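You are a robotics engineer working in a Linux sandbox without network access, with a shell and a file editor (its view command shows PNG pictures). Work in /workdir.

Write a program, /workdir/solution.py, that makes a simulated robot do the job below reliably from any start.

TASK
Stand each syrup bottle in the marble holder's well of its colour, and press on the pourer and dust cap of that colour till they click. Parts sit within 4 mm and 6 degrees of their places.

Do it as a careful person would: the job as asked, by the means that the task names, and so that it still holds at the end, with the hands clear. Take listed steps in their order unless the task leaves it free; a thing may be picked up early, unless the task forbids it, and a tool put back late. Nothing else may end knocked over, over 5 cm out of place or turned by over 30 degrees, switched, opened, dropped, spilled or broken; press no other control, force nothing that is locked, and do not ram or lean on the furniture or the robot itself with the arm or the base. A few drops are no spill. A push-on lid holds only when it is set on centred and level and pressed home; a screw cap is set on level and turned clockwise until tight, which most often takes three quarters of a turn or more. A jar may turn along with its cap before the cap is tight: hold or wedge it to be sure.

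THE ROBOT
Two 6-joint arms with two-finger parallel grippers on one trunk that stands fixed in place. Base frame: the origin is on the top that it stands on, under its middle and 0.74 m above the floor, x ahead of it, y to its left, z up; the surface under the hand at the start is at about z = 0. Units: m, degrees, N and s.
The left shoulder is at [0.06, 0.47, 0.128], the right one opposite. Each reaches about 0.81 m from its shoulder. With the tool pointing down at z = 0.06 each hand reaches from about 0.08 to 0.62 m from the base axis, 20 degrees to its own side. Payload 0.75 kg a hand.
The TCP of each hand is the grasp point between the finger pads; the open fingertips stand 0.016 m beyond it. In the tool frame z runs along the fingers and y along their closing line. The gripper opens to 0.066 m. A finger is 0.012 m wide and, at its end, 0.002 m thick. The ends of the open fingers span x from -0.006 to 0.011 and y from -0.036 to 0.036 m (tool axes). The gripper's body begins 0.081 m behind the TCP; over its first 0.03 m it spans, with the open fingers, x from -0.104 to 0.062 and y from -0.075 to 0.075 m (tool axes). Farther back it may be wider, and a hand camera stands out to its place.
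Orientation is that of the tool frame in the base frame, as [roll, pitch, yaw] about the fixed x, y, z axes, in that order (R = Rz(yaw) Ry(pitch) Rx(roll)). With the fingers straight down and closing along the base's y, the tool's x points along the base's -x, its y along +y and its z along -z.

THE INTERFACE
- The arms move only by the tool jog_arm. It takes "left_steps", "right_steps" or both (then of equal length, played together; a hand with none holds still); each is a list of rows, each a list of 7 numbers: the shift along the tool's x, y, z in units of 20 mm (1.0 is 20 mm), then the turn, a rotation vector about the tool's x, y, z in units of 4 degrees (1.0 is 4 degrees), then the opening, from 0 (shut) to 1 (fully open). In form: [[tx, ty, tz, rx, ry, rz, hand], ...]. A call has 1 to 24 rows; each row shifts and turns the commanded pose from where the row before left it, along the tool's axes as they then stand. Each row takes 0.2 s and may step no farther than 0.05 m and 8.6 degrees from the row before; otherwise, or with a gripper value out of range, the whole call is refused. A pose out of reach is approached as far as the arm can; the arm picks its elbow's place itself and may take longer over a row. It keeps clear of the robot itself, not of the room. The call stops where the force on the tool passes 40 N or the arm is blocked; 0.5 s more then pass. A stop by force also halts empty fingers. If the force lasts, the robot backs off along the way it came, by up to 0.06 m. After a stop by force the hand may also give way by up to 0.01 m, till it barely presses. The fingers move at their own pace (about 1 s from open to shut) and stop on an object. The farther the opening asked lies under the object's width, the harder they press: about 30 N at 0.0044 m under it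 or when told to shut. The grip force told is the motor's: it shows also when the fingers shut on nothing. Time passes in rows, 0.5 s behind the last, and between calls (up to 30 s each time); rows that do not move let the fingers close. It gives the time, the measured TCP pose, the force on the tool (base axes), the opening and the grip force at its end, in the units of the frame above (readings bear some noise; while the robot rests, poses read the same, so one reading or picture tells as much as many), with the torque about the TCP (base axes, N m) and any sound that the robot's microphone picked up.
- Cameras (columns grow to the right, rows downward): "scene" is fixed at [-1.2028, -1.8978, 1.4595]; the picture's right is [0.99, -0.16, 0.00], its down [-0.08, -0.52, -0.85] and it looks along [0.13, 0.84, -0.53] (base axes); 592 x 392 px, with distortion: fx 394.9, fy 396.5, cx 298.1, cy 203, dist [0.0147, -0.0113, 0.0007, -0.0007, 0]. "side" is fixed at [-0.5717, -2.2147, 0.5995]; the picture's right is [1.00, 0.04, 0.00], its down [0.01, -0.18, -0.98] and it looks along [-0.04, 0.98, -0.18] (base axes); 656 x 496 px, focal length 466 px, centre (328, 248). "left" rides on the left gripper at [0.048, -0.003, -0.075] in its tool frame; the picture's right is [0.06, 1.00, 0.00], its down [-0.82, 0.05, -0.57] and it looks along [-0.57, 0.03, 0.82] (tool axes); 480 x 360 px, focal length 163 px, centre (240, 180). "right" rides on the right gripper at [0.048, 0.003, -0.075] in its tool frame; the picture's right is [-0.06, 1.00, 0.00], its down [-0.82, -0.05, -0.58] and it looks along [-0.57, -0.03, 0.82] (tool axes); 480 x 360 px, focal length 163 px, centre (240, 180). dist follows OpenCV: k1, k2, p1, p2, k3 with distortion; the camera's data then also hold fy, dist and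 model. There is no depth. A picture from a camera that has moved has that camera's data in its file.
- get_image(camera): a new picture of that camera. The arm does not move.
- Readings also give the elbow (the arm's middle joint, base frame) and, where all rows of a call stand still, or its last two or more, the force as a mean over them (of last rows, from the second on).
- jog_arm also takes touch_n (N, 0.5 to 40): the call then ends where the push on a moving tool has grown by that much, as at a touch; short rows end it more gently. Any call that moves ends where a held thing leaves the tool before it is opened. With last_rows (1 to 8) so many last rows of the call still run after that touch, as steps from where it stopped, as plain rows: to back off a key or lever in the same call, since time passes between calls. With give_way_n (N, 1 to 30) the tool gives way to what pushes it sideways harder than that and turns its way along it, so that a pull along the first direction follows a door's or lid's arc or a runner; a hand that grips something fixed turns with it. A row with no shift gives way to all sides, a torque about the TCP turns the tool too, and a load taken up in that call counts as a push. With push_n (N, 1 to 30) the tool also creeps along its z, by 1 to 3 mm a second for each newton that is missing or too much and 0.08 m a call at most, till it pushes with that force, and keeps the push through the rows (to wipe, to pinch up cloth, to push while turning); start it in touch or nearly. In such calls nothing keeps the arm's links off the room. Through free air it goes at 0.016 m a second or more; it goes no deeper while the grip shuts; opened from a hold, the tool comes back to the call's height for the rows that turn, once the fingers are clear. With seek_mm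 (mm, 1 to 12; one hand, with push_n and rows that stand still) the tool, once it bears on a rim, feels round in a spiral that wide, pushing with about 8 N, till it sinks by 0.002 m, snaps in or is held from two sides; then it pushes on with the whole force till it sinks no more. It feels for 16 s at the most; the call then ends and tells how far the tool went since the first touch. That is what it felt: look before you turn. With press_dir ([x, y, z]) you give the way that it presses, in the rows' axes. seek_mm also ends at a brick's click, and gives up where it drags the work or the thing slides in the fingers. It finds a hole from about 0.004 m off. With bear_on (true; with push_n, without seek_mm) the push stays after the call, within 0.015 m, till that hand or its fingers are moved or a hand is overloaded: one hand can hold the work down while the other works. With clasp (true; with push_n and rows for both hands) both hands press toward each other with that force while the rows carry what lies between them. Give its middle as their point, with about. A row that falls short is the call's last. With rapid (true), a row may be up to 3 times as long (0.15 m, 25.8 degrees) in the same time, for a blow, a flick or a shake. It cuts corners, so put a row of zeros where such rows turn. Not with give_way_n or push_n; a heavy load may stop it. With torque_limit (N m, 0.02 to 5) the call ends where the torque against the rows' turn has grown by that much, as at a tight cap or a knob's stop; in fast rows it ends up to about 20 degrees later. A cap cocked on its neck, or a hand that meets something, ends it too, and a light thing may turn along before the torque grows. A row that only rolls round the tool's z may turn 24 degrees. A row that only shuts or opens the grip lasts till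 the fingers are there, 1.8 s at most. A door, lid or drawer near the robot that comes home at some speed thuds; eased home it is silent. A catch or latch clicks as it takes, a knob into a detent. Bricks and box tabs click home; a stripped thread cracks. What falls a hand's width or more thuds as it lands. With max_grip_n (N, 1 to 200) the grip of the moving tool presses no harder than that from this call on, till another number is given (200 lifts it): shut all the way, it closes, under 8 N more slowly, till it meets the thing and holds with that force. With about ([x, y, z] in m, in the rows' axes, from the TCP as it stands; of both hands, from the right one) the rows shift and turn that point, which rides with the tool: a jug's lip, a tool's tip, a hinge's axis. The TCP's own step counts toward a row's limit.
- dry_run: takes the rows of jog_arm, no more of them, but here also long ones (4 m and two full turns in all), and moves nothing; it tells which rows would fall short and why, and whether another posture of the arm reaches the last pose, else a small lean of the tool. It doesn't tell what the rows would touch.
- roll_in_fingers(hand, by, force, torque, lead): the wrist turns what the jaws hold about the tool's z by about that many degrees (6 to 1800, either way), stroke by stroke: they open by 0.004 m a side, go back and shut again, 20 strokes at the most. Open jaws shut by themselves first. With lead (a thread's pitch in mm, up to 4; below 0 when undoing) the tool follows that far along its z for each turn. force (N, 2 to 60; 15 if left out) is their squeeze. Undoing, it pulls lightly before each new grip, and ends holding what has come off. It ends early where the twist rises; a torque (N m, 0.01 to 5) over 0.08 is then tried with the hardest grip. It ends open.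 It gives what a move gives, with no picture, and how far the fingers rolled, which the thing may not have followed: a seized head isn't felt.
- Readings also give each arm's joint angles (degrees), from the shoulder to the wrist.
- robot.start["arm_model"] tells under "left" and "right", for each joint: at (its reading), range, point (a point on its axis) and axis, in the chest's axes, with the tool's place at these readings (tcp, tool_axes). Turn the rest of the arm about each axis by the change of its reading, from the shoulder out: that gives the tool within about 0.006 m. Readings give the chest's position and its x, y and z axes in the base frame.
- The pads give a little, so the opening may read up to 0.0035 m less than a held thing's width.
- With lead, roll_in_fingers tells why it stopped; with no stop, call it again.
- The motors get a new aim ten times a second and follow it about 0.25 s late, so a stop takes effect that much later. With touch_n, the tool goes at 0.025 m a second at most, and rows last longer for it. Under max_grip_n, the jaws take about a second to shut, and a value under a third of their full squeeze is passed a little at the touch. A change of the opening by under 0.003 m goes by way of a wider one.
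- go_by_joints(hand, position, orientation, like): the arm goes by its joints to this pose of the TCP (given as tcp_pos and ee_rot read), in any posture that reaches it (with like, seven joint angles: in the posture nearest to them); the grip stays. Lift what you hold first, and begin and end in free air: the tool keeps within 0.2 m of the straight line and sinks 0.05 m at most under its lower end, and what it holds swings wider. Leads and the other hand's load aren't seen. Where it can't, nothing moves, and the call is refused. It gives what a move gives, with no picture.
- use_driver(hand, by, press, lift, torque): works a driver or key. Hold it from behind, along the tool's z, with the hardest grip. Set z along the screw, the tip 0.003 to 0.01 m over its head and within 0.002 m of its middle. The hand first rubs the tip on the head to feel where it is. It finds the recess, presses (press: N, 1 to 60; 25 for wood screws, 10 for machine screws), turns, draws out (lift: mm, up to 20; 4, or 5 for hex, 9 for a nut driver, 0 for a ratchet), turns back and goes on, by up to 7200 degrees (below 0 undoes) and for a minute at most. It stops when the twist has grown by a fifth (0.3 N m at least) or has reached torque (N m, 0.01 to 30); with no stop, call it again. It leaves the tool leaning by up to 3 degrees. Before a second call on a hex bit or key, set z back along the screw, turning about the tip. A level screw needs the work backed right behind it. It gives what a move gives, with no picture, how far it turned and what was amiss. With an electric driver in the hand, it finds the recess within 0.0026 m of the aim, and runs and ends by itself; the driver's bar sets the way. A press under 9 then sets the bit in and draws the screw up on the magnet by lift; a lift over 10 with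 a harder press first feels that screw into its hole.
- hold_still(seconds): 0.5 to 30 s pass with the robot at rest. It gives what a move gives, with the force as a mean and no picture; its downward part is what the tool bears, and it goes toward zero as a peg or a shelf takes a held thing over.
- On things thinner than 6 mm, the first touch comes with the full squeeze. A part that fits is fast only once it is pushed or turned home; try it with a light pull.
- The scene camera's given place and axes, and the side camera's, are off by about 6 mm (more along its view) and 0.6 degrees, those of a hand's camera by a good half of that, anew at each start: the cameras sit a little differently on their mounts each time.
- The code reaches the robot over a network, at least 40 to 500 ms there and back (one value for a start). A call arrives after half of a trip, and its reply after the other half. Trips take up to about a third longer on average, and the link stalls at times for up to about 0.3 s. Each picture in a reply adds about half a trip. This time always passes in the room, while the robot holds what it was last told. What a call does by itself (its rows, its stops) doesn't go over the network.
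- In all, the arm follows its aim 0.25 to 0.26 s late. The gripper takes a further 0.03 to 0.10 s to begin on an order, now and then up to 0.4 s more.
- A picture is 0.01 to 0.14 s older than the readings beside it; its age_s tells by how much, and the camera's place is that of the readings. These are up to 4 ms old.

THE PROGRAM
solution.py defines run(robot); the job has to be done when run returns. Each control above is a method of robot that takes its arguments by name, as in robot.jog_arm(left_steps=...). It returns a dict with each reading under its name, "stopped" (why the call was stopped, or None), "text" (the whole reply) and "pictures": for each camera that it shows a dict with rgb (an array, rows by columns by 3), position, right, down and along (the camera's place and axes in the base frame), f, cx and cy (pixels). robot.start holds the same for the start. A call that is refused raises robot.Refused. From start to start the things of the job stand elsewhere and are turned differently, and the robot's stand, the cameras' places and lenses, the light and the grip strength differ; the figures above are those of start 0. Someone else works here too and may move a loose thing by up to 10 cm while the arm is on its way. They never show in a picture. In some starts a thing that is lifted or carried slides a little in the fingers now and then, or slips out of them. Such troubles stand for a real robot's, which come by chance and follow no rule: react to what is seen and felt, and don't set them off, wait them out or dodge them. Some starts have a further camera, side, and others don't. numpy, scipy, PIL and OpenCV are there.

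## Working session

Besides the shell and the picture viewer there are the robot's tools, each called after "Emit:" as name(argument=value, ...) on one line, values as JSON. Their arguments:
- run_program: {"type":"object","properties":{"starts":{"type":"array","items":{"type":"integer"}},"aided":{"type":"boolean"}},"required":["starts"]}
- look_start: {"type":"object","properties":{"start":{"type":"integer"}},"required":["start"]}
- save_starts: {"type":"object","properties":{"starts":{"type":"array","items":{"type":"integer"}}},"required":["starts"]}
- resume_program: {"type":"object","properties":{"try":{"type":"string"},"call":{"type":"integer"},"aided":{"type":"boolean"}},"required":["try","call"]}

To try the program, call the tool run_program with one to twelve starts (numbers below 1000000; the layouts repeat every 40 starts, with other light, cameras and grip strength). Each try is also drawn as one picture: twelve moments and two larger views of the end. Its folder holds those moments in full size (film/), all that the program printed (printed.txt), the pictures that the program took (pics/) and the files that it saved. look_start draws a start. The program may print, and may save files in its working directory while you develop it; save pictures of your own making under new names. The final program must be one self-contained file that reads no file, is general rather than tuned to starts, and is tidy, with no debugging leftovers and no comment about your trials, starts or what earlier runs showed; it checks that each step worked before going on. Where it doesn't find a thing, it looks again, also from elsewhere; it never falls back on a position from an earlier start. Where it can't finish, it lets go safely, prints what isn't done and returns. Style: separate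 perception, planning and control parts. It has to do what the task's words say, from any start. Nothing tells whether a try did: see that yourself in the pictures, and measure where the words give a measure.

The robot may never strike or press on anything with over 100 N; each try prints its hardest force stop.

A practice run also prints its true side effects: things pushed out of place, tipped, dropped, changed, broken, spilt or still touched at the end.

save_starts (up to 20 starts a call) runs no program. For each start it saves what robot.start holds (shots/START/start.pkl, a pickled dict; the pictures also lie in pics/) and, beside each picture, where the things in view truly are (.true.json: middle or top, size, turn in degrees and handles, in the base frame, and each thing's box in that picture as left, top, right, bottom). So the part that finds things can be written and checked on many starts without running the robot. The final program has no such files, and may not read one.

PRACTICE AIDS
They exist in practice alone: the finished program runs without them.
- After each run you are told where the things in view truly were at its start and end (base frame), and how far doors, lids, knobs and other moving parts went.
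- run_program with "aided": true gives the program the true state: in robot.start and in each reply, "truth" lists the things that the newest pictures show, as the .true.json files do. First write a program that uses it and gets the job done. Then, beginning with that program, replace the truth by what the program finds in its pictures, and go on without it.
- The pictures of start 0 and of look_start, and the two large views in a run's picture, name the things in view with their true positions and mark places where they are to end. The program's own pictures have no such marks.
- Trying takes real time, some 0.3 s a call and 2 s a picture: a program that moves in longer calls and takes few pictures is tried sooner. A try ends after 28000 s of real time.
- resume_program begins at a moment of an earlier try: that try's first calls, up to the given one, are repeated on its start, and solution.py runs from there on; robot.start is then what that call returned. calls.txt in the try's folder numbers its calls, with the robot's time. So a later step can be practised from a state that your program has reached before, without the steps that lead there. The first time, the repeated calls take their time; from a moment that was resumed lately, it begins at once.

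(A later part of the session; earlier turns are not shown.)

```bash
cd /workdir && ls && wc -l src/*.py && cat dev/mk.sh && cat src/a_geometry.py src/b_vision.py
```

```text
dev
pics
runs
shots
solution.py
src
start0
   305 src/a_geometry.py
   436 src/b_vision.py
   155 src/c_parts.py
   290 src/d_scene.py
   393 src/e_plan.py
   200 src/f_control.py
   400 src/g_job.py
  2179 total
#!/bin/bash
cd /workdir; cat src/*.py > solution.py; [ "$1" = final ] || { cat dev/tracing.py >> solution.py; [ -n "$1" ] && echo "INJECT+=$1" >> solution.py; }; python -c "import solution"; rm -rf __pycache__
"""Stand four syrup bottles in their wells, then press on their pourers and dust caps.

The file has five parts: geometry, perception, planning, control and the job itself.
Lengths are in metres, angles in radians, and poses are 4 x 4 matrices.
"""
import itertools
from dataclasses import dataclass, replace
from functools import cached_property

import cv2
import numpy as np
from scipy.ndimage import gaussian_filter1d
from scipy.spatial import cKDTree
from scipy.spatial.transform import Rotation

# ======================================================================================
# GEOMETRY: frames, the arms' kinematics and the shapes of the things
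# ======================================================================================

DEG = np.pi / 180
UP = np.array([0.0, 0.0, 1.0])
SIDES = ("left", "right")
COLOURS = ("red", "yellow", "green", "purple")
FULL_OPENING = 0.066


def other_side(side):
    return SIDES[1 - SIDES.index(side)]


def unit(v):
    v = np.asarray(v, float)
    return v / np.maximum(np.linalg.norm(v, axis=-1, keepdims=True), 1e-12)


def norm(v):
    return np.linalg.norm(v, axis=-1)


def wrap(angle):
    return (angle + np.pi) % (2 * np.pi) - np.pi


def turn(axis, angle):
    """Rotation matrices about the x (0), y (1) or z (2) axis, for any array of angles."""
    angle = np.asarray(angle, float)
    i, j = (axis + 1) % 3, (axis + 2) % 3
    r = np.zeros(angle.shape + (3, 3))
    r[..., axis, axis] = 1
    r[..., i, i] = r[..., j, j] = np.cos(angle)
    r[..., j, i] = np.sin(angle)
    r[..., i, j] = -np.sin(angle)
    return r


def rotation(vector):
    return cv2.Rodrigues(np.asarray(vector, float))[0]


def rotation_vector(matrix):
    return Rotation.from_matrix(matrix).as_rotvec()


def pose(position, matrix=np.eye(3)):
    position, matrix = np.asarray(position, float), np.asarray(matrix, float)
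    t = np.zeros(np.broadcast_shapes(position.shape[:-1], matrix.shape[:-2]) + (4, 4))
    t[..., :3, :3], t[..., :3, 3], t[..., 3, 3] = matrix, position, 1
    return t


def inverse(t):
    return pose(-t[:3, :3].T @ t[:3, 3], t[:3, :3].T)


def carry(t, points):
    """Points given in the frame t, expressed in the frame that t is given in."""
    return np.asarray(points) @ np.swapaxes(t[..., :3, :3], -1, -2) + t[..., None, :3, 3].reshape(
        t.shape[:-2] + (1,) * (np.ndim(points) - 1) + (3,))


def shifted(t, shift):
    return pose(t[..., :3, 3] + shift, t[..., :3, :3])


def nudged(t, step):
    """The pose moved by a six-vector: a shift, then a turn about its own origin."""
    return pose(t[:3, 3] + step[:3], rotation(step[3:6]) @ t[:3, :3])


def difference(t, origin):
    """The six-vector that nudges `origin` to `t`."""
    return np.r_[t[:3, 3] - origin[:3, 3], rotation_vector(t[:3, :3] @ origin[:3, :3].T)]


def square_up(matrix):
    u, _, vt = np.linalg.svd(matrix)
    return u @ vt


def along_axis(axis):
    """A rotation whose z is the given axis."""
    axis = unit(axis)
    swing = np.cross(UP, axis)
    return rotation(unit(swing) * np.arctan2(norm(swing), axis[2]))


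def lean(t):
    """The angle of a pose's z from the vertical."""
    return np.arccos(np.clip(t[2, 2], -1, 1))


def lies(t):
    return lean(t) > 45 * DEG


def level_axis(heading):
    """Rotations whose y and z are level, with z at a heading."""
    return turn(2, heading) @ turn(1, np.pi / 2)


def rolled(t, across):
    """The pose turned about its own z till its y is as near as may be to a direction."""
    x = unit(np.cross(across, t[:3, 2]))
    return pose(t[:3, 3], np.c_[x, np.cross(t[:3, 2], x), t[:3, 2]])


class Kinematics:
    """One arm: waist, shoulder, elbow, forearm roll, wrist pitch and wrist roll."""

    def __init__(self, model, chest):
        point = np.array(model["point"])[[1, 3, 5]] + chest
        tcp = np.array(model["tcp"]) + chest
        self.shoulder = point[0]
        self.upper, self.fore, self.hand = norm(np.diff(np.vstack([point, tcp]), axis=0))
        upper = point[1] - point[0]
        heading = np.cross(model["axis"][1], UP)
        self.crank = np.arctan2(upper @ heading, upper[2]) - model["at"][1] * DEG
        self.limits = np.array(model["range"])[[0, 1, 3, 4, 5, 6]] * DEG

    def links(self, q):
        """The elbow, the wrist, the forearm's rotation and the tool's pose."""
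        waist = turn(2, q[..., 0])
        upper = waist @ turn(1, q[..., 1] + self.crank)
        fore = waist @ turn(1, q[..., 1] + q[..., 2])
        tool = fore @ turn(2, q[..., 3]) @ turn(1, q[..., 4]) @ turn(2, q[..., 5])
        elbow = self.shoulder + self.upper * upper[..., 2]
        wrist = elbow + self.fore * fore[..., 2]
        return elbow, wrist, fore, pose(wrist + self.hand * tool[..., 2], tool)

    def tool(self, q):
        return self.links(np.asarray(q))[3]

    def jacobian(self, q):
        here = self.tool(q)
        return np.array([difference(t, here) for t in self.tool(q + 1e-5 * np.eye(6))]).T / 1e-5

    def joints(self, t):
        """Joint angles for tool poses, with the elbow up; NaN where the arm is too short."""
        x, y, z = np.moveaxis(t[..., :3, 3] - self.hand * t[..., :3, 2] - self.shoulder, -1, 0)
        out = np.hypot(x, y)
        cosine = (out ** 2 + z ** 2 - self.upper ** 2 - self.fore ** 2) / (2 * self.upper * self.fore)
        bend = np.arccos(np.where(abs(cosine) < 1, cosine, np.nan))
        raised = np.arctan2(out, z) - np.arctan2(self.fore * np.sin(bend),
                                                 self.upper + self.fore * np.cos(bend))
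        waist = np.arctan2(y, x)
        m = np.swapaxes(turn(2, waist) @ turn(1, raised + bend), -1, -2) @ t[..., :3, :3]
        return np.stack([waist, raised - self.crank, bend + self.crank,
                         np.arctan2(m[..., 1, 2], m[..., 0, 2]), np.arccos(np.clip(m[..., 2, 2], -1, 1)),
                         np.arctan2(m[..., 2, 1], -m[..., 2, 0])], axis=-1)

    def slack(self, q):
        """How far joint angles are from a limit or a singular posture; negative when past it."""
        low = np.maximum(self.limits[:, 0] + 3 * DEG, np.array([-180, -180, 30, -160, 14, -180]) * DEG)
        high = np.minimum(self.limits[:, 1] - 3 * DEG, np.array([180, 180, 160, 160, 180, 180]) * DEG)
        out = self.upper * np.sin(q[..., 1] + self.crank) + self.fore * np.sin(q[..., 1] + q[..., 2])
        slack = np.minimum(np.minimum(q - low, high - q).min(axis=-1), (out - 0.11) / self.fore)
        return np.nan_to_num(slack, nan=-1.0)


HOLDER_SIZE = np.array([0.320, 0.100, 0.042])
WELL_PITCH, WELL_OFFSET, WELL_RADIUS, WELL_DEPTH = 0.076, 0.011, 0.0253, 0.028
LABEL_OFFSET, LABEL_SIZE = -0.034, (0.0645, 0.0206)
STAND_SIZE, HOLE_DEPTH = np.array([0.235, 0.120, 0.026]), 0.0185
LEAFLET_SIZE, LEAFLET_SETBACK = np.array([0.420, 0.193, 0.265]), 0.135


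def well_middle(colour):
    return np.array([(COLOURS.index(colour) - 1.5) * WELL_PITCH, WELL_OFFSET, HOLDER_SIZE[2]])


def label_middle(colour):
    return well_middle(colour) + [0, LABEL_OFFSET - WELL_OFFSET, 0]


def corners(size):
    """The corners of a box that stands on z = 0."""
    return np.array(list(itertools.product((-0.5, 0.5), (-0.5, 0.5), (0, 1)))) * size


def rings(profile, count=16):
    """Points round a profile of (height, radius) pairs."""
    height, radius = np.asarray(profile, float).T
    angle = np.arange(count) * 2 * np.pi / count
    return np.stack([np.outer(radius, np.cos(angle)), np.outer(radius, np.sin(angle)),
                     np.outer(height, np.ones(count))], axis=-1).reshape(-1, 3)


@dataclass(frozen=True)
class Shape:
    """A solid of revolution that stands on z = 0, as convex profiles of (height, radius) pairs."""
    name: str
    solids: tuple
    tinted: tuple      # the profiles that bear the part's colour
    hold: float        # the height at which it is gripped
    width: float       # the opening that the gripper then reads
    weight: float      # in newtons
    seat: float        # the height of its foot, when home, over the foot of the thing that takes it
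    travel: float      # how far it slides in on its way home

    @property
    def height(self):
        return self.solids[-1][-1][0]

    @property
    def radius(self):
        return max(r for solid in self.solids for _, r in solid)

    @property
    def heart(self):
        """The middle of the coloured piece."""
        return UP * (self.tinted[0][0][0] + self.tinted[0][-1][0]) / 2

    @property
    def whole(self):
        return CAP if self is SUNK_CAP else self

    def about(self, heart, attitude):
        """The pose that has this attitude and its heart at a point."""
        return pose(heart - attitude @ self.heart, attitude)

    def both_ways(self, at):
        """A pose and, if it is a lying one, the same turned end for end about the heart."""
        return [at] + [self.about(carry(at, self.heart), turn(2, np.pi) @ at[:3, :3])] * int(lies(at))

    def at_rest(self, at):
        """The pose, quite upright or quite level, that is nearest to a given one."""
        return self.about(carry(at, self.heart), level_axis(np.arctan2(at[1, 2], at[0, 2])) if lies(at) else np.eye(3))


CORK = ((0.0, 0.006), (0.0157, 0.0075))
COLLAR = ((0.0157, 0.0131), (0.028, 0.0131), (0.031, 0.0083))
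BOSS = ((0.031, 0.0068), (0.040, 0.0068))
SPOUT = ((0.040, 0.0037), (0.062, 0.0027))
THIMBLE = ((0.0, 0.0077), (0.0245, 0.0077), (0.027, 0.0053))
BODY = ((0.0, 0.024), (0.085, 0.024), (0.104, 0.012))
NECK = ((0.104, 0.012), (0.125, 0.012))
SYRUP = ((0.008, 0.021), (0.036, 0.024), (0.076, 0.024), (0.083, 0.022))
BORE, BAND, BAND_RADIUS = 0.009, (0.039, 0.073), 0.0246

BOTTLE = Shape("bottle", (BODY, NECK), (SYRUP,), 0.115, 0.0245, 1.7, HOLDER_SIZE[2] - WELL_DEPTH, WELL_DEPTH)
POURER = Shape("pourer", (CORK, COLLAR, BOSS, SPOUT), (COLLAR, BOSS), 0.0232, 0.0253, 0.1, 0.109, 0.016)
CAP = Shape("dust cap", (THIMBLE,), (THIMBLE,), 0.016, 0.0139, 0.0, 0.040, 0.022)
SHAPES = (BOTTLE, POURER, CAP)

# What stands out of a cap that has dropped into one of the stand's holes.
STUB = tuple((max(height - HOLE_DEPTH, 0.0), radius) for height, radius in THIMBLE)
SUNK_CAP = replace(CAP, solids=(STUB,), tinted=(STUB,), hold=0.008, seat=CAP.seat + HOLE_DEPTH)


@dataclass(eq=False)
class Part:
    shape: Shape
    colour: str
    base: "Part" = None      # the part that it goes on
    top: "Part" = None       # the part that goes on it
    pose: np.ndarray = None  # None while it is in a hand or not found
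    done: bool = False       # whether it is in its well or on its base
    doubted: bool = False    # whether the last pictures failed to show it there
    last: np.ndarray = None  # the spot over which it was last known to be
    attempts: int = 0
    searches: int = 0

    @property
    def stack(self):
        """The parts that bear it, from the bottle up, and itself."""
        return (self.base.stack if self.base else []) + [self]

    @property
    def in_place(self):
        return all(part.done for part in self.stack)

    @property
    def due(self):
        return not self.done and (self.base is None or self.base.in_place)

    @property
    def covered(self):
        return self.top is not None and self.top.done

    @property
    def fallen_bottle(self):
        return self.shape is BOTTLE and lies(self.pose)

    def __str__(self):
        return f"{self.colour} {self.shape.name}"


# ======================================================================================
# PERCEPTION: pictures, outlines and their fit to the edges in a picture
# ======================================================================================

WOOD_CHROMA = np.array([0.35, -0.47])
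BRIGHTNESS = np.array([0.3, 0.5, 0.2])
BLUENESS = np.array([-0.4, 0.0, 1.0])
TINT = {"red": np.array([0.75, -0.9, 0.15]), "yellow": np.array([0.0, 0.6, -0.95]),
        "green": np.array([-0.7, 0.95, -0.2]), "purple": np.array([0.1, -0.85, 0.9])}
HUE = {"red": np.array([0.8, -1.0, -0.05]), "yellow": np.array([0.3, 0.65, -1.6]),
       "green": np.array([-0.55, 0.95, -0.25]), "purple": np.array([0.25, -1.05, 1.05])}
HUE_RANGE = (0.15, 0.33)  # a colour's direction times HUE: below this it lacks the hue, above this it has it
LABEL_EDGE = {"red": np.array([0.2, -0.6, -0.4]), "yellow": np.array([0.35, 0.25, -1.0]),
              "green": np.array([-1.0, 0.3, -0.1]), "purple": np.array([-0.2, -0.9, 0.3])}

# One finger's hull and its two sharp edges; y counts outward from the gripping face.
FINGER_HULLS = (
    np.array([[0.009, 0.0, 0.016], [-0.002, 0.0, 0.016], [0.009, 0.001, 0.016], [0.020, 0.002, -0.038],
              [-0.021, 0.004, -0.048], [0.020, 0.022, -0.038], [-0.021, 0.022, -0.048]]),
    np.array([[x, y, z] for y in (0.004, 0.026)
              for x, z in ((0.021, -0.036), (0.029, -0.052), (0.027, -0.065), (-0.02, -0.05), (-0.02, -0.075))]))
FINGER_EDGES = np.array([[[0.00936, 0.00049, 0.016], [0.01797, 0.01719, -0.025]],
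                         [[-0.00108, 0.00021, 0.016], [-0.01437, 0.00349, -0.025]]])


class Picture:
    """A hand camera's picture, with the joint readings and the opening that it was taken at."""

    def __init__(self, data, side, joints, opening, rig):
        self.rgb = np.asarray(data["rgb"])
        self.focal = data["f"]
        self.centre = np.array([data["cx"], data["cy"]]) - 0.5
        self.side, self.joints, self.opening, self.rig = side, joints, opening, rig
        self.held = None  # the shape in the hand and its pose in the tool frame

    @staticmethod
    def brightest(pictures):
        """A blend of one camera's pictures in which only what rides with the camera stays dark."""
        first = pictures[0]
        rgb = np.percentile([picture.rgb for picture in pictures], 85, axis=0).astype(np.uint8)
        data = {"rgb": rgb, "f": first.focal, "cx": first.centre[0] + 0.5, "cy": first.centre[1] + 0.5}
        return Picture(data, first.side, first.joints, first.opening, first.rig)

    @property
    def tool(self):
        return self.rig.tool(self.side, self.joints)

    @property
    def camera(self):
        return self.tool @ self.rig.mount(self.side)

    def pixels(self, seen):
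        """Pixels of points that are given in the camera's frame."""
        return self.focal * seen[..., :2] / np.maximum(seen[..., 2:], 1e-3) + self.centre

    def project(self, points):
        return self.pixels(carry(inverse(self.camera), points))

    def on_plane(self, pixels, height):
        """Where the rays through pixels meet a level plane."""
        camera = self.camera
        flat = (np.asarray(pixels, float) - self.centre) / self.focal
< truncated lines 388-460 >
...ORPH_CLOSE, np.ones((3, 3)))
        count, labels, stats, _ = cv2.connectedComponentsWithStats(patches)
        largest = sorted(range(1, count), key=lambda i: -stats[i, cv2.CC_STAT_AREA])[:12]
        return [np.argwhere(labels == i)[:, ::-1] for i in largest if stats[i, cv2.CC_STAT_AREA] >= least]


CLASS = {name: i + 1 for i, name in enumerate(COLOURS + ("wood", "white", "dark"))}


FALLING, TINTED, PLAIN = range(3)


@dataclass
class Edge:
    """What an edge looks like, and the group of edges that it shares its bias with.

    At a FALLING edge the `channel` mix of red, green and blue falls going outward; a TINTED
    edge is any change with that hue on its inside; a PLAIN edge is any change at all.
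    """
    channel: np.ndarray
    group: int = 0
    kind: int = FALLING


@dataclass
class Outline:
    """Points on a thing's edges."""
    points: np.ndarray
    tangent: np.ndarray
    outward: np.ndarray
    channel: np.ndarray
    group: np.ndarray
    kind: np.ndarray

    @staticmethod
    def of(points, tangent, outward, edge):
        shape = np.shape(points)
        return Outline(*(np.broadcast_to(v, shape) for v in (points, tangent, outward, edge.channel)),
                       np.full(shape[0], edge.group), np.full(shape[0], edge.kind))

    @staticmethod
    def line(start, end, outward, count, edge):
        share = (np.arange(count)[:, None] + 0.5) / count
        start, end = np.asarray(start, float), np.asarray(end, float)
        return Outline.of(start + share * (end - start), unit(end - start), outward, edge)

    @staticmethod
    def circle(centre, radius, count, edge):
        angle = np.arange(count) * 2 * np.pi / count
        outward = np.stack([np.cos(angle), np.sin(angle), 0 * angle], axis=1)
        return Outline.of(centre + radius * outward, np.cross(UP, outward), outward, edge)

    @staticmethod
    def join(parts):
        return Outline(*(np.concatenate(column) for column in zip(*(vars(p).values() for p in parts))))

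    def where(self, keep):
        return Outline(*(column[keep] for column in vars(self).values()))


@dataclass
class Fit:
    pose: np.ndarray
    information: np.ndarray
    matched: int
    expected: int

    @property
    def quality(self):
        return self.matched / max(self.expected, 1)


EDGE_NOISE = 0.6
EDGE_BIAS = np.array([0.15] * 3 + [0.5] * 4)  # how far blur may push each group of edges outward
EDGE_GROUPS = len(EDGE_BIAS)


def edge_strength(strip, outline):
    """How much each step along each normal looks like the outline's edge; a step is a quarter pixel."""
    slope = -4 * gaussian_filter1d(strip, 2.5, axis=1, order=1)
    fall = (slope * outline.channel[:, None]).sum(axis=2)
    change = norm(slope) / np.sqrt(gaussian_filter1d(norm(strip), 4, axis=1) / 100 + 0.05)
    hue = gaussian_filter1d((unit(strip + 4) * outline.channel[:, None]).sum(axis=2), 3, axis=1)
    tinted = np.pad(np.clip((hue - HUE_RANGE[0]) / np.ptp(HUE_RANGE), 0, 1), ((0, 0), (7, 7)), mode="edge")
    border = gaussian_filter1d(tinted[:, :-14] * (1 - 0.75 * tinted[:, 14:]), 2, axis=1)
    kind = outline.kind[:, None]
    return np.where(kind == FALLING, fall, change), np.select([kind == TINTED, kind == PLAIN], [border, 0.5], 1.0)


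def find_edges(picture, pixels, normal, outline, reach):
    """How far along each normal the nearest clear edge lies, and whether there is one."""
    steps = np.arange(-reach - 3, reach + 3.01, 0.25)
    strip = picture.sample(picture.floats, pixels[:, None] + steps[None, :, None] * normal[:, None], blend=cv2.INTER_LINEAR)
    level, trust = edge_strength(strip, outline)
    peak = np.zeros_like(level)
    peak[:, 12:-12] = (level * trust)[:, 12:-12] * (level[:, 12:-12] >= np.maximum(level[:, 11:-13], level[:, 13:-11]))
    best = np.clip((peak * np.exp(-0.5 * (steps / reach) ** 2)).argmax(axis=1), 1, len(steps) - 2)
    row = np.arange(len(best))
    before, top, after = level[row, best - 1], level[row, best], level[row, best + 1]
    fine = np.clip(0.5 * (before - after) / np.minimum(before - 2 * top + after, -1e-6), -1, 1)
    return steps[best] + 0.25 * fine, peak[row, best] > 2.2


def edge_equations(picture, camera, hidden, outline, at, reach):
    """For each visible point of an outline: its miss in pixels and how a nudge changes that."""
    relative = inverse(camera) @ at
    seen = carry(relative, outline.points)
    pixels = picture.pixels(seen)
    visible = (seen[:, 2] > 0.01) & (picture.sample(hidden, pixels, outside=1) == 0)
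    outline, seen, pixels = outline.where(visible), seen[visible], pixels[visible]
    plane = np.cross(seen, outline.tangent @ relative[:3, :3].T)
    plane *= np.sign((plane * (outline.outward @ relative[:3, :3].T)).sum(axis=1))[:, None]
    plane /= np.maximum(norm(plane[:, :2]), 1e-12)[:, None]
    if not visible.any():
        return np.zeros((0, 6 + EDGE_GROUPS)), np.zeros(0), 0
    miss, found = find_edges(picture, pixels, plane[:, :2], outline, reach)
    slope = (plane * picture.focal / seen[:, 2:]) @ camera[:3, :3].T
    rows = np.hstack([slope, np.cross(outline.points @ at[:3, :3].T, slope), np.eye(EDGE_GROUPS)[outline.group]])
    return rows[found], miss[found], int(visible.sum())


def fit_outline(views, outline_of, guess, spread, reaches=(5, 3, 2, 1.5), start=None):
    """Fit a thing's pose to its edges in views, each a picture, its camera's pose and a mask.

    `outline_of` gives the outline as seen from a point in the thing's frame; `spread` holds
    the standard deviations, or the covariance, of the six-vector by which `guess` may be off.
    """
    spread = np.asarray(spread, float)
    covariance = spread if spread.ndim == 2 else np.diag(spread ** 2)
    prior = np.diag(np.r_[np.zeros(6), EDGE_BIAS ** -2])
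    prior[:6, :6] = np.linalg.inv(covariance)
    edge = np.ones((9, 9), np.uint8)
    views = [(picture, camera, cv2.dilate(np.pad(hidden[1:-1, 1:-1], 1, constant_values=1), edge[:5, :5]))
             for picture, camera, hidden in views]
    at = guess if start is None else start
    for reach in reaches:
        parts = [edge_equations(picture, camera, hidden, outline_of(carry(inverse(at), camera[:3, 3])), at, reach)
                 for picture, camera, hidden in views]
        rows, miss = np.vstack([p[0] for p in parts]), np.concatenate([p[1] for p in parts])
        offset, step = np.r_[difference(at, guess), np.zeros(EDGE_GROUPS)], np.zeros(6 + EDGE_GROUPS)
        for scale in reach * np.array([1.0, 0.5, 0.3, 0.25, 0.25]):
            weight = 1 / (1 + ((miss - rows @ step) / scale) ** 2) / EDGE_NOISE ** 2
            data = rows.T * weight @ rows
            step = np.linalg.solve(data + prior, rows.T * weight @ miss - prior @ offset)
        at = nudged(at, step)
    bias = np.linalg.inv(data[6:, 6:] + prior[6:, 6:])
    return Fit(at, data[:6, :6] - data[:6, 6:] @ bias @ data[6:, :6],
               int((abs(miss - rows @ step) < 0.7).sum()), sum(p[2] for p in parts))


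# ---- the holder, which also serves as the target that the arms are calibrated on ----

def rectangle(middle, size, counts, edge):
    x, y = np.diag([size[0], size[1], 0])[:2] / 2
    return [Outline.line(middle + way * across - 0.85 * run, middle + way * across + 0.85 * run,
                         way * unit(across), count, edge)
            for run, across, count in ((x, y, counts[0]), (y, x, counts[1])) for way in (-1, 1)]


HOLDER_OUTLINE = Outline.join(
    rectangle(UP * HOLDER_SIZE[2], HOLDER_SIZE, (40, 14), Edge(BLUENESS))
    + [Outline.circle(well_middle(c), WELL_RADIUS, 24, Edge(-BRIGHTNESS, 1)) for c in COLOURS]
    + [side for c in COLOURS for side in rectangle(label_middle(c), LABEL_SIZE, (10, 4), Edge(LABEL_EDGE[c], 2))])


def holder_guesses(picture):
    """Poses of the holder at which a row of coloured patches would be its labels."""
    spots = {}
    for colour in COLOURS:
        spots[colour] = []
        for pixels in picture.blobs(colour, 12):
            (x, y), size, _ = cv2.minAreaRect(picture.on_plane(pixels, HOLDER_SIZE[2])[:, :2].astype(np.float32))
            if 0.045 < max(size) < 0.09 and 0.009 < min(size) < 0.05:
                spots[colour].append(np.array([x, y]))
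    guesses = []
    for first, second in itertools.combinations(COLOURS, 2):
        span = label_middle(second)[0] - label_middle(first)[0]
        for a, b in itertools.product(spots[first], spots[second]):
            if abs(norm(b - a) / span - 1) < 0.2:
                heading = turn(2, np.arctan2(*(b - a)[::-1]))
                middle = (label_middle(first) + label_middle(second)) / 2 * [1, 1, 0]
                at = pose(np.r_[(a + b) / 2, 0] - heading @ middle, heading)
                votes = sum(any(norm(carry(at, label_middle(c))[:2] - s) < 0.02 for s in spots[c]) for c in COLOURS)
                guesses.append((votes, span, at))
    return [g[2] for g in sorted(guesses, key=lambda g: (-g[0], -g[1]))[:3]]


def sight_holder(picture, hidden):
    """The holder's fit anywhere in a picture, or None; `hidden` gives the mask that goes with a pose of it."""
    for guess in holder_guesses(picture):
        fit = fit_outline([(picture, picture.camera, hidden(picture, guess))], lambda eye: HOLDER_OUTLINE, guess,
                          [0.02] * 3 + [5 * DEG] * 3, (8, 6, 5, 4, 3, 2, 1.5))
        if fit.matched > 90 and fit.quality > 0.62 and lean(fit.pose) < 12 * DEG and abs(fit.pose[2, 3]) < 0.04:
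            return fit
    return None


def sight_fingers(picture):
    """The fit of the tool frame to the fingers' edges, in the tool frame as modelled, or None."""
    sides = []
    for way in (-1, 1):
        for (tip, root), outward, used in zip((FINGER_EDGES + [0, picture.opening / 2, 0]) * [1, way, 1],
                                              ([1, 0, 0], [0, -way, 0]), (0.75, 0.95)):
            sides.append(Outline.line(tip + 0.08 * (root - tip), tip + used * (root - tip), outward, 24, Edge(-BRIGHTNESS)))
    outline, mount = Outline.join(sides), picture.rig.mount(picture.side)
    level = cv2.GaussianBlur(np.minimum(picture.rgb.max(axis=2), 70).astype(np.float32), (0, 0), 2)
    shifts = 0.0015 * np.array(list(itertools.product(range(-7, 8), range(-6, 7), range(-9, 10))))
    contrast = sum(way * picture.sample(level, picture.pixels(carry(
        inverse(mount), shifts[:, None] + (outline.points + way * 0.0015 * outline.outward)[::3]))).sum(axis=1)
        for way in (-1, 1))
    fit = fit_outline([(picture, mount, picture.blank())], lambda eye: outline, np.eye(4),
                      [0.005] * 3 + [0.4 * DEG] * 3, (5, 3, 2, 1.5), start=pose(shifts[contrast.argmax()]))
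    return fit if fit.quality > 0.8 else None


class Rig:
    """What the readings leave out: each arm's joint offsets, its base's shift, its camera's seat.

    These and the holder's pose are solved for together from sightings of holder and fingers.
    """

    SPREAD = np.r_[np.array([0.7, 0.6, 0.6, 2.5, 2.5, 3.0]) * DEG, 0.008, 0.004, 0.003,
                   [0.004] * 3, [0.25 * DEG] * 3]
    JITTER = np.diag(np.r_[[0.0003] * 3, [0.06 * DEG] * 3] ** 2)

    def __init__(self, start):
        chest = np.array(start["chest position"])
        self.arms, self.seats, self.errors = {}, {}, {side: np.zeros(15) for side in SIDES}
        self.holders, self.sightings = [], []
        for side in SIDES:
            model = start["arm_model"][side]
            self.arms[side] = Kinematics(model, chest)
            tool = pose(np.array(model["tcp"]) + chest, square_up(np.array(model["tool_axes"]).T))
            self.seats[side] = inverse(tool) @ self.read_camera(start["pictures"][side])

    @staticmethod
    def read_camera(data):
        return pose(data["position"], square_up(np.array([data["right"], data["down"], data["along"]]).T))

    def picture(self, side, data, opening):
        joints = self.arms[side].joints(self.read_camera(data) @ inverse(self.seats[side]))
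        return Picture(data, side, joints, opening, self)

    def tool(self, side, joints):
        """Where the tool truly is at these joint readings."""
        error = self.errors[side]
        return shifted(self.arms[side].tool(joints + error[:6]), error[6:9])

    def joints(self, side, tool):
        """The joint readings at which the tool truly is at this pose."""
        error = self.errors[side]
        return self.arms[side].joints(shifted(tool, -error[6:9])) - error[:6]

    def mount(self, side):
        return nudged(self.seats[side], self.errors[side][9:])

    @property
    def holder(self):
        x, y, heading = self.holders[-1]
        return pose([x, y, 0], turn(2, heading))

    def place_holder(self, at):
        """Begin anew with the holder's pose; earlier sightings keep the pose that it had then."""
        self.holders.append(np.array([at[0, 3], at[1, 3], np.arctan2(at[1, 0], at[0, 0])]))

    def add(self, picture, fit, of_holder=True):
        camera = picture.camera if of_holder else self.mount(picture.side)
        axes = np.kron(np.eye(2), camera[:3, :3])
        covariance = axes.T @ np.linalg.inv(fit.information + 100 * np.eye(6)) @ axes + self.JITTER
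        self.sightings.append((picture.side, picture.joints, len(self.holders) - 1 if of_holder else None,
                               inverse(camera) @ fit.pose, np.linalg.inv(np.linalg.cholesky(covariance))))

    def misfit(self, sighting):
        side, joints, epoch, seen, whiten = sighting
        expected = inverse(self.mount(side))
        if epoch is not None:
            x, y, heading = self.holders[epoch]
            expected = expected @ inverse(self.tool(side, joints)) @ pose([x, y, 0], turn(2, heading))
        return whiten @ difference(expected, seen)

    def solve(self, rounds=4):
        blocks = [self.errors[side] for side in SIDES] + self.holders
        starts = np.cumsum([0] + [len(block) for block in blocks])
        stiffness = np.r_[self.SPREAD ** -2, self.SPREAD ** -2, np.zeros(3 * len(self.holders))]
        for number in range(rounds):
            matrix, pull = np.diag(stiffness + 1e-3), -stiffness * np.concatenate(blocks)
            for sighting in self.sightings:
                misfit, slope = self.misfit(sighting), np.zeros((6, starts[-1]))
                for index in [SIDES.index(sighting[0])] + ([] if sighting[2] is None else [2 + sighting[2]]):
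                    for i in range(len(blocks[index])):
                        blocks[index][i] += 1e-6
                        slope[:, starts[index] + i] = (self.misfit(sighting) - misfit) / 1e-6
                        blocks[index][i] -= 1e-6
                weight = 1 / (1 + misfit @ misfit / 25) if number or rounds == 1 else 1.0
                matrix += weight * slope.T @ slope
                pull -= weight * slope.T @ misfit
            step = np.linalg.solve(matrix, pull)
            for block, first in zip(blocks, starts):
                block += step[first:first + len(block)]
        self.covariance = np.linalg.inv(matrix)
```

```bash
cd /workdir && sed -n 78,160p src/b_vision.py; cat src/c_parts.py
```

```text
        """Fill in the convex outline of points that are given in the camera's frame."""
        seen = seen[seen[:, 2] > 0.004]
        if len(seen) > 2:
            corners = np.round(np.clip(self.pixels(seen), -4000, 4000) * 16).astype(np.int32)
            cv2.fillConvexPoly(mask, cv2.convexHull(corners), value, shift=4)

    def paint_shape(self, mask, shape, at):
        relative = inverse(self.camera) @ at
        for solid in shape.solids:
            self.paint(mask, carry(relative, rings(solid)))

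    def blank(self):
        return np.zeros(self.rgb.shape[:2], np.uint8)

    def fingers(self):
        """A mask of what the fingers hide."""
        mask, to_camera = self.blank(), inverse(self.rig.mount(self.side))
        for hull, way in itertools.product(FINGER_HULLS, (-1, 1)):
            self.paint(mask, carry(to_camera, (hull + [0, self.opening / 2, 0]) * [1, way, 1]))
        return mask

    def hand(self):
        """A mask of what the fingers and the thing in them hide."""
        mask = self.fingers()
        if self.held:
            shape, grip = self.held
            self.paint_shape(mask, shape, self.tool @ grip)
        return mask

    @cached_property
    def floats(self):
        return self.rgb.astype(np.float32)

    @cached_property
    def classes(self):
        """A byte for each pixel: see CLASS."""
        smooth = cv2.GaussianBlur(self.floats, (0, 0), 0.7) + 4
        a, b = np.log(smooth[..., 0] / smooth[..., 1]), np.log(smooth[..., 2] / smooth[..., 1])
        level = smooth.max(axis=2)
        wood = (level > 60) & (abs(a - WOOD_CHROMA[0]) < 0.14) & (abs(b - WOOD_CHROMA[1]) < 0.22)
        cast = (np.median(a[wood]), np.median(b[wood])) if wood.sum() > 3000 else WOOD_CHROMA
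        a, b = a - cast[0], b - cast[1]
        bright = np.median(level[wood]) if wood.sum() > 3000 else 130.0
        off = 0.88 * a + 0.47 * b  # wood and all greys lie along a line; this is the distance from it
        grey = (abs(off) < 0.17) & (b > 0.17)
        out = np.zeros(level.shape, np.uint8)
        out[(abs(off) < 0.12) & (b < 0.17) & (b > -0.42)] = CLASS["wood"]
        out[grey & (level > 0.75 * bright)] = CLASS["white"]
        out[grey & (level <= 0.75 * bright) | (level < 0.3 * bright)] = CLASS["dark"]
        clear = off * np.minimum(1, level / 45)
        out[(clear > 0.24) & (b < 0.42) & (a > 0.2)] = CLASS["red"]
        out[(clear > 0.17) & (b >= 0.42)] = CLASS["purple"]
        out[(clear < -0.2) & (a < -0.3)] = CLASS["green"]
        out[(level > 40) & (a >= -0.3) & ((off < -0.085) & (b < -0.08) | (b < -0.5) & (a < 0.3))] = CLASS["yellow"]
        return out

    def blobs(self, colour, least, hidden=0):
        """The pixels of each patch of a colour."""
        patches = cv2.morphologyEx(((self.classes == CLASS[colour]) & (hidden == 0)).astype(np.uint8),
                                   cv2.MORPH_CLOSE, np.ones((3, 3)))
        count, labels, stats, _ = cv2.connectedComponentsWithStats(patches)
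        largest = sorted(range(1, count), key=lambda i: -stats[i, cv2.CC_STAT_AREA])[:12]
        return [np.argwhere(labels == i)[:, ::-1] for i in largest if stats[i, cv2.CC_STAT_AREA] >= least]


CLASS = {name: i + 1 for i, name in enumerate(COLOURS + ("wood", "white", "dark"))}


FALLING, TINTED, PLAIN = range(3)


@dataclass
class Edge:
    """What an edge looks like, and the group of edges that it shares its bias with.

    At a FALLING edge the `channel` mix of red, green and blue falls going outward; a TINTED
    edge is any change with that hue on its inside; a PLAIN edge is any change at all.
    """
    channel: np.ndarray
    group: int = 0
    kind: int = FALLING




# ---- the parts, whose outlines depend on where they are seen from ----

def contour(profile, eye, edge, spacing):
    """The outline of a convex solid of revolution as it is seen from `eye`."""
    height, radius = np.asarray(profile, float).T
    out, bearing = np.hypot(eye[0], eye[1]) + 1e-9, np.arctan2(eye[1], eye[0])
    faces = np.vstack([[0, -1], unit(np.c_[np.diff(height), -np.diff(radius)]), [0, 1]])
    parts = []
    for i, (z, r) in enumerate(zip(height, radius)):
        rim = Outline.circle(UP * z, r, max(12, int(2 * np.pi * r / spacing)), edge)
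        facing = [n[0] * (rim.outward @ eye - r) + n[1] * (eye[2] - z) > 0 for n in faces[i:i + 2]]
        sharp = unit(faces[i] + faces[i + 1])
        rim.outward = sharp[0] * rim.outward + sharp[1] * UP
        parts.append(rim.where(facing[0] != facing[1]))
        n = faces[i + 1]
        cosine = (r - n[1] / n[0] * (eye[2] - z)) / out if n[0] > 1e-6 else 2
        for angle in bearing + np.array([-1, 1]) * np.arccos(cosine) if abs(cosine) < 1 else ():
            ray = np.array([np.cos(angle), np.sin(angle), 0])
            start, end = r * ray + UP * z, radius[i + 1] * ray + UP * height[i + 1]
            count = max(1, int(norm(np.cross(end - start, unit(eye - start))) / spacing))
            parts.append(Outline.line(start, end, n[0] * ray + n[1] * UP, count, edge))
    return Outline.join(parts)


def in_line_with(points, profile, eye, margin=0.0008):
    """Which points are seen in front of or behind a convex solid of revolution."""
    solid = rings(profile)
    view = along_axis(solid.mean(axis=0) - eye)
    distance = norm(solid.mean(axis=0) - eye)
    solid, points = ((p[:, :2] / p[:, 2:] * distance) for p in ((solid - eye) @ view, (points - eye) @ view))
    hull = cv2.convexHull(solid.astype(np.float32))[:, 0]
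    inward = unit(np.roll(hull, -1, axis=0) - hull) @ np.array([[0, 1], [-1, 0]])
    return (points @ inward.T - (hull * inward).sum(axis=1)).min(axis=1) > -margin


def bottle_outline(bottle, eye):
    """The sides and the border lines of the label; and the mouth, which shows dark from above, or what is on it."""
    colour, (low, high) = bottle.colour, BAND
    label = contour(((low, BAND_RADIUS), (high, BAND_RADIUS)), eye, Edge(TINT[colour], 3), 0.002)
    parts = [label.where(abs(label.tangent[:, 2]) > 0.9)]
    grazing = max(0.08, 1.5 * norm(eye - BOTTLE.heart) - 0.13)  # from afar, a slanting border blurs away
    for height, way in ((low, -1), (high, 1)):
        rim = Outline.circle(UP * height, BAND_RADIUS, 64, Edge(TINT[colour], 4))
        parts.append(rim.where((rim.outward * unit(eye - rim.points)).sum(axis=1) > grazing))
        parts[-1].outward[:] = way * UP
    if bottle.covered:
        pieces = [(COLLAR, POURER.seat)] + [(THIMBLE, POURER.seat + CAP.seat)] * bottle.top.covered
        parts += [contour(np.add(solid, [seat, 0]), eye, Edge(HUE[colour], 3, TINTED), 0.001) for solid, seat in pieces]
    elif unit(eye - UP * BOTTLE.height)[2] > 0.4:
        parts += [Outline.circle(UP * BOTTLE.height, NECK[-1][1], 40, Edge(-BRIGHTNESS, 5)),
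                  Outline.circle(UP * BOTTLE.height, BORE, 30, Edge(BRIGHTNESS, 6))]
    return Outline.join(parts)


def pourer_outline(colour, eye):
    plastic, parts = Edge(HUE[colour], 3, TINTED), []
    for solid, edge, spacing, others in ((COLLAR, plastic, 0.001, (BOSS, SPOUT)), (BOSS, plastic, 0.001, (COLLAR, SPOUT)),
                                         (CORK, Edge(-BRIGHTNESS, 4), 0.002, (COLLAR,))):
        line = contour(solid, eye, edge, spacing)
        parts.append(line.where(~np.any([in_line_with(line.points, other, eye) for other in others], axis=0)))
    spout = contour(SPOUT, eye, Edge(BRIGHTNESS, 5, PLAIN), 0.001)
    return Outline.join(parts + [spout.where(spout.points[:, 2] > SPOUT[0][0] + 0.002)])


def outline_of(part):
    """The function that gives a part's outline as seen from a point in its frame."""
    if part.shape is BOTTLE:
        return lambda eye: bottle_outline(part, eye)
    if part.shape is POURER:
        return lambda eye: pourer_outline(part.colour, eye)
    return lambda eye: contour(part.shape.solids[0], eye, Edge(HUE[part.colour], 3, TINTED), 0.001)


def sight_held(picture, part, grip, spread, start=None, reaches=(3, 2, 1.5)):
    """The fit of a part in the fingers, in the tool frame."""
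    view = (picture, picture.rig.mount(picture.side), picture.fingers())
    return fit_outline([view], outline_of(part), grip, spread, reaches, start)


def pivots(shape, grip):
    """The nudges that turn a held part by one radian about the tool's axes through the pads."""
    return np.hstack([np.cross(np.eye(3), -shape.hold * grip[:3, 2]), np.eye(3)])


def sight_gripped(picture, part, grip):
    """The pose in the tool frame of a part that the fingers have shut on but not lifted."""
    up = picture.tool[2, :3]
    shifts = np.array([0.0015 * np.cross(up, [0, 1, 0]), 0.0004 * up, [0, 0.0005, 0]])
    ways = np.vstack([np.pad(shifts, ((0, 0), (0, 3))), 1 * DEG * pivots(part.shape, grip)])
    fit = sight_held(picture, part, grip, ways.T @ ways, reaches=(4, 3, 2, 1.5))
    return fit.pose if fit.quality > 0.4 else grip


def follow_held(picture, part, grip):
    """The part's pose in the tool frame now that it may have slid or swung from `grip`; None if unseen."""
    shape, hold = part.shape, carry(grip, UP * part.shape.hold)
    down = unit(-picture.tool[2, :3] * [1, 0, 1])

    def fitted(at, slide, twist, reaches):
        roll, swing, _ = pivots(shape, at)
        ways = np.array([np.r_[slide * down, 0, 0, 0], twist * swing, 1 * DEG * roll])
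        play = np.diag(np.r_[[0.1 * slide] * 3, [0.1 * DEG] * 3] ** 2)
        return sight_held(picture, part, at, ways.T @ ways + play, reaches=reaches)

    near = fitted(grip, 0.003, 2 * DEG, (3, 2, 1.5))
    if near.quality < 0.65:
        hanging = np.arctan2(np.cross(grip[:3, 2], -down)[1], grip[:3, 2] @ -down)
        twists = np.r_[np.array([-16, -8, 8, 16]) * DEG, np.linspace(0, hanging, 1 + int(abs(hanging) / (8 * DEG)))]
        starts = [pose(hold + slide * down, turn(1, twist)) @ shifted(grip, -hold)
                  for slide in np.arange(-0.003, 0.013, 0.003) for twist in twists]
        far = max((fitted(start, 0.003, 5 * DEG, (4, 2.5, 1.5)) for start in starts),
                  key=lambda fit: fit.matched - 0.5 * fit.expected)
        if far.quality > max(0.6, near.quality + 0.15) and far.matched > near.matched:
            return far.pose
    if near.quality < 0.4:
        return None
    return grip if shape is not BOTTLE and norm((near.pose - grip)[:3, 3]) < 0.0008 else near.pose


def likeness(picture, camera, hidden, part, at, play=0.004):
    """How well a patch of the part's colour fills its silhouette, and how much this view counts."""
    relative = inverse(camera) @ at
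    heart = carry(relative, part.shape.heart)
    if heart[2] < 0.03 or (abs(picture.pixels(heart) - picture.centre) > picture.centre).any():
        return 0.0, 0.0
    solids = part.shape.tinted + ((CORK,) if part.shape is POURER else ())
    clouds = [picture.pixels(carry(relative, rings(solid, 12))) for solid in solids]
    low, high = np.vstack(clouds).min(axis=0), np.vstack(clouds).max(axis=0)
    if (high - low).max() > 400:
        return 0.0, 0.0
    shift, rim = int(np.ceil(play * picture.focal / heart[2])), 2 + int(0.2 * (high - low).min())
    origin = np.floor(low) - rim
    width, height = (high - origin).astype(int) + rim + 2
    model = np.zeros((height, width), np.uint8)
    for value, cloud in reversed(list(enumerate(clouds))):
        cv2.fillConvexPoly(model, cv2.convexHull(np.round((cloud - origin) * 16).astype(np.int32)),
                           1 if value < len(part.shape.tinted) else 2, shift=4)
    grid = np.dstack(np.meshgrid(np.arange(-shift, width + shift), np.arange(-shift, height + shift))) + origin
    known, classes = picture.sample(hidden, grid, outside=1) == 0, picture.sample(picture.classes, grid)

    def overlap(found, drawn):
        return cv2.matchTemplate((found & known).astype(np.float32), drawn.astype(np.float32), cv2.TM_CCORR)

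    coloured, body = classes == CLASS[part.colour], model == 1
    shared, visible = overlap(coloured, body), overlap(known, body)
    around = cv2.dilate(body.astype(np.uint8), np.ones((2 * rim + 1,) * 2)) > 0
    score = shared / np.maximum(visible + overlap(coloured, around) - shared, 0.4 * body.sum() + 1)
    if part.shape is POURER:
        cork = overlap(known, model == 2)
        score *= 1 - 0.4 * (cork - overlap(classes == CLASS["dark"], model == 2)) / (cork + 0.15 * body.sum() + 1)
    share = visible[shift, shift] / max(body.sum(), 1)
    sharpness = min(1.0, 2 * part.shape.radius * picture.focal / norm(heart) / 12)
    return float(score.max()), float(np.clip(2 * share - 0.8, 0, 1)) * sharpness
```

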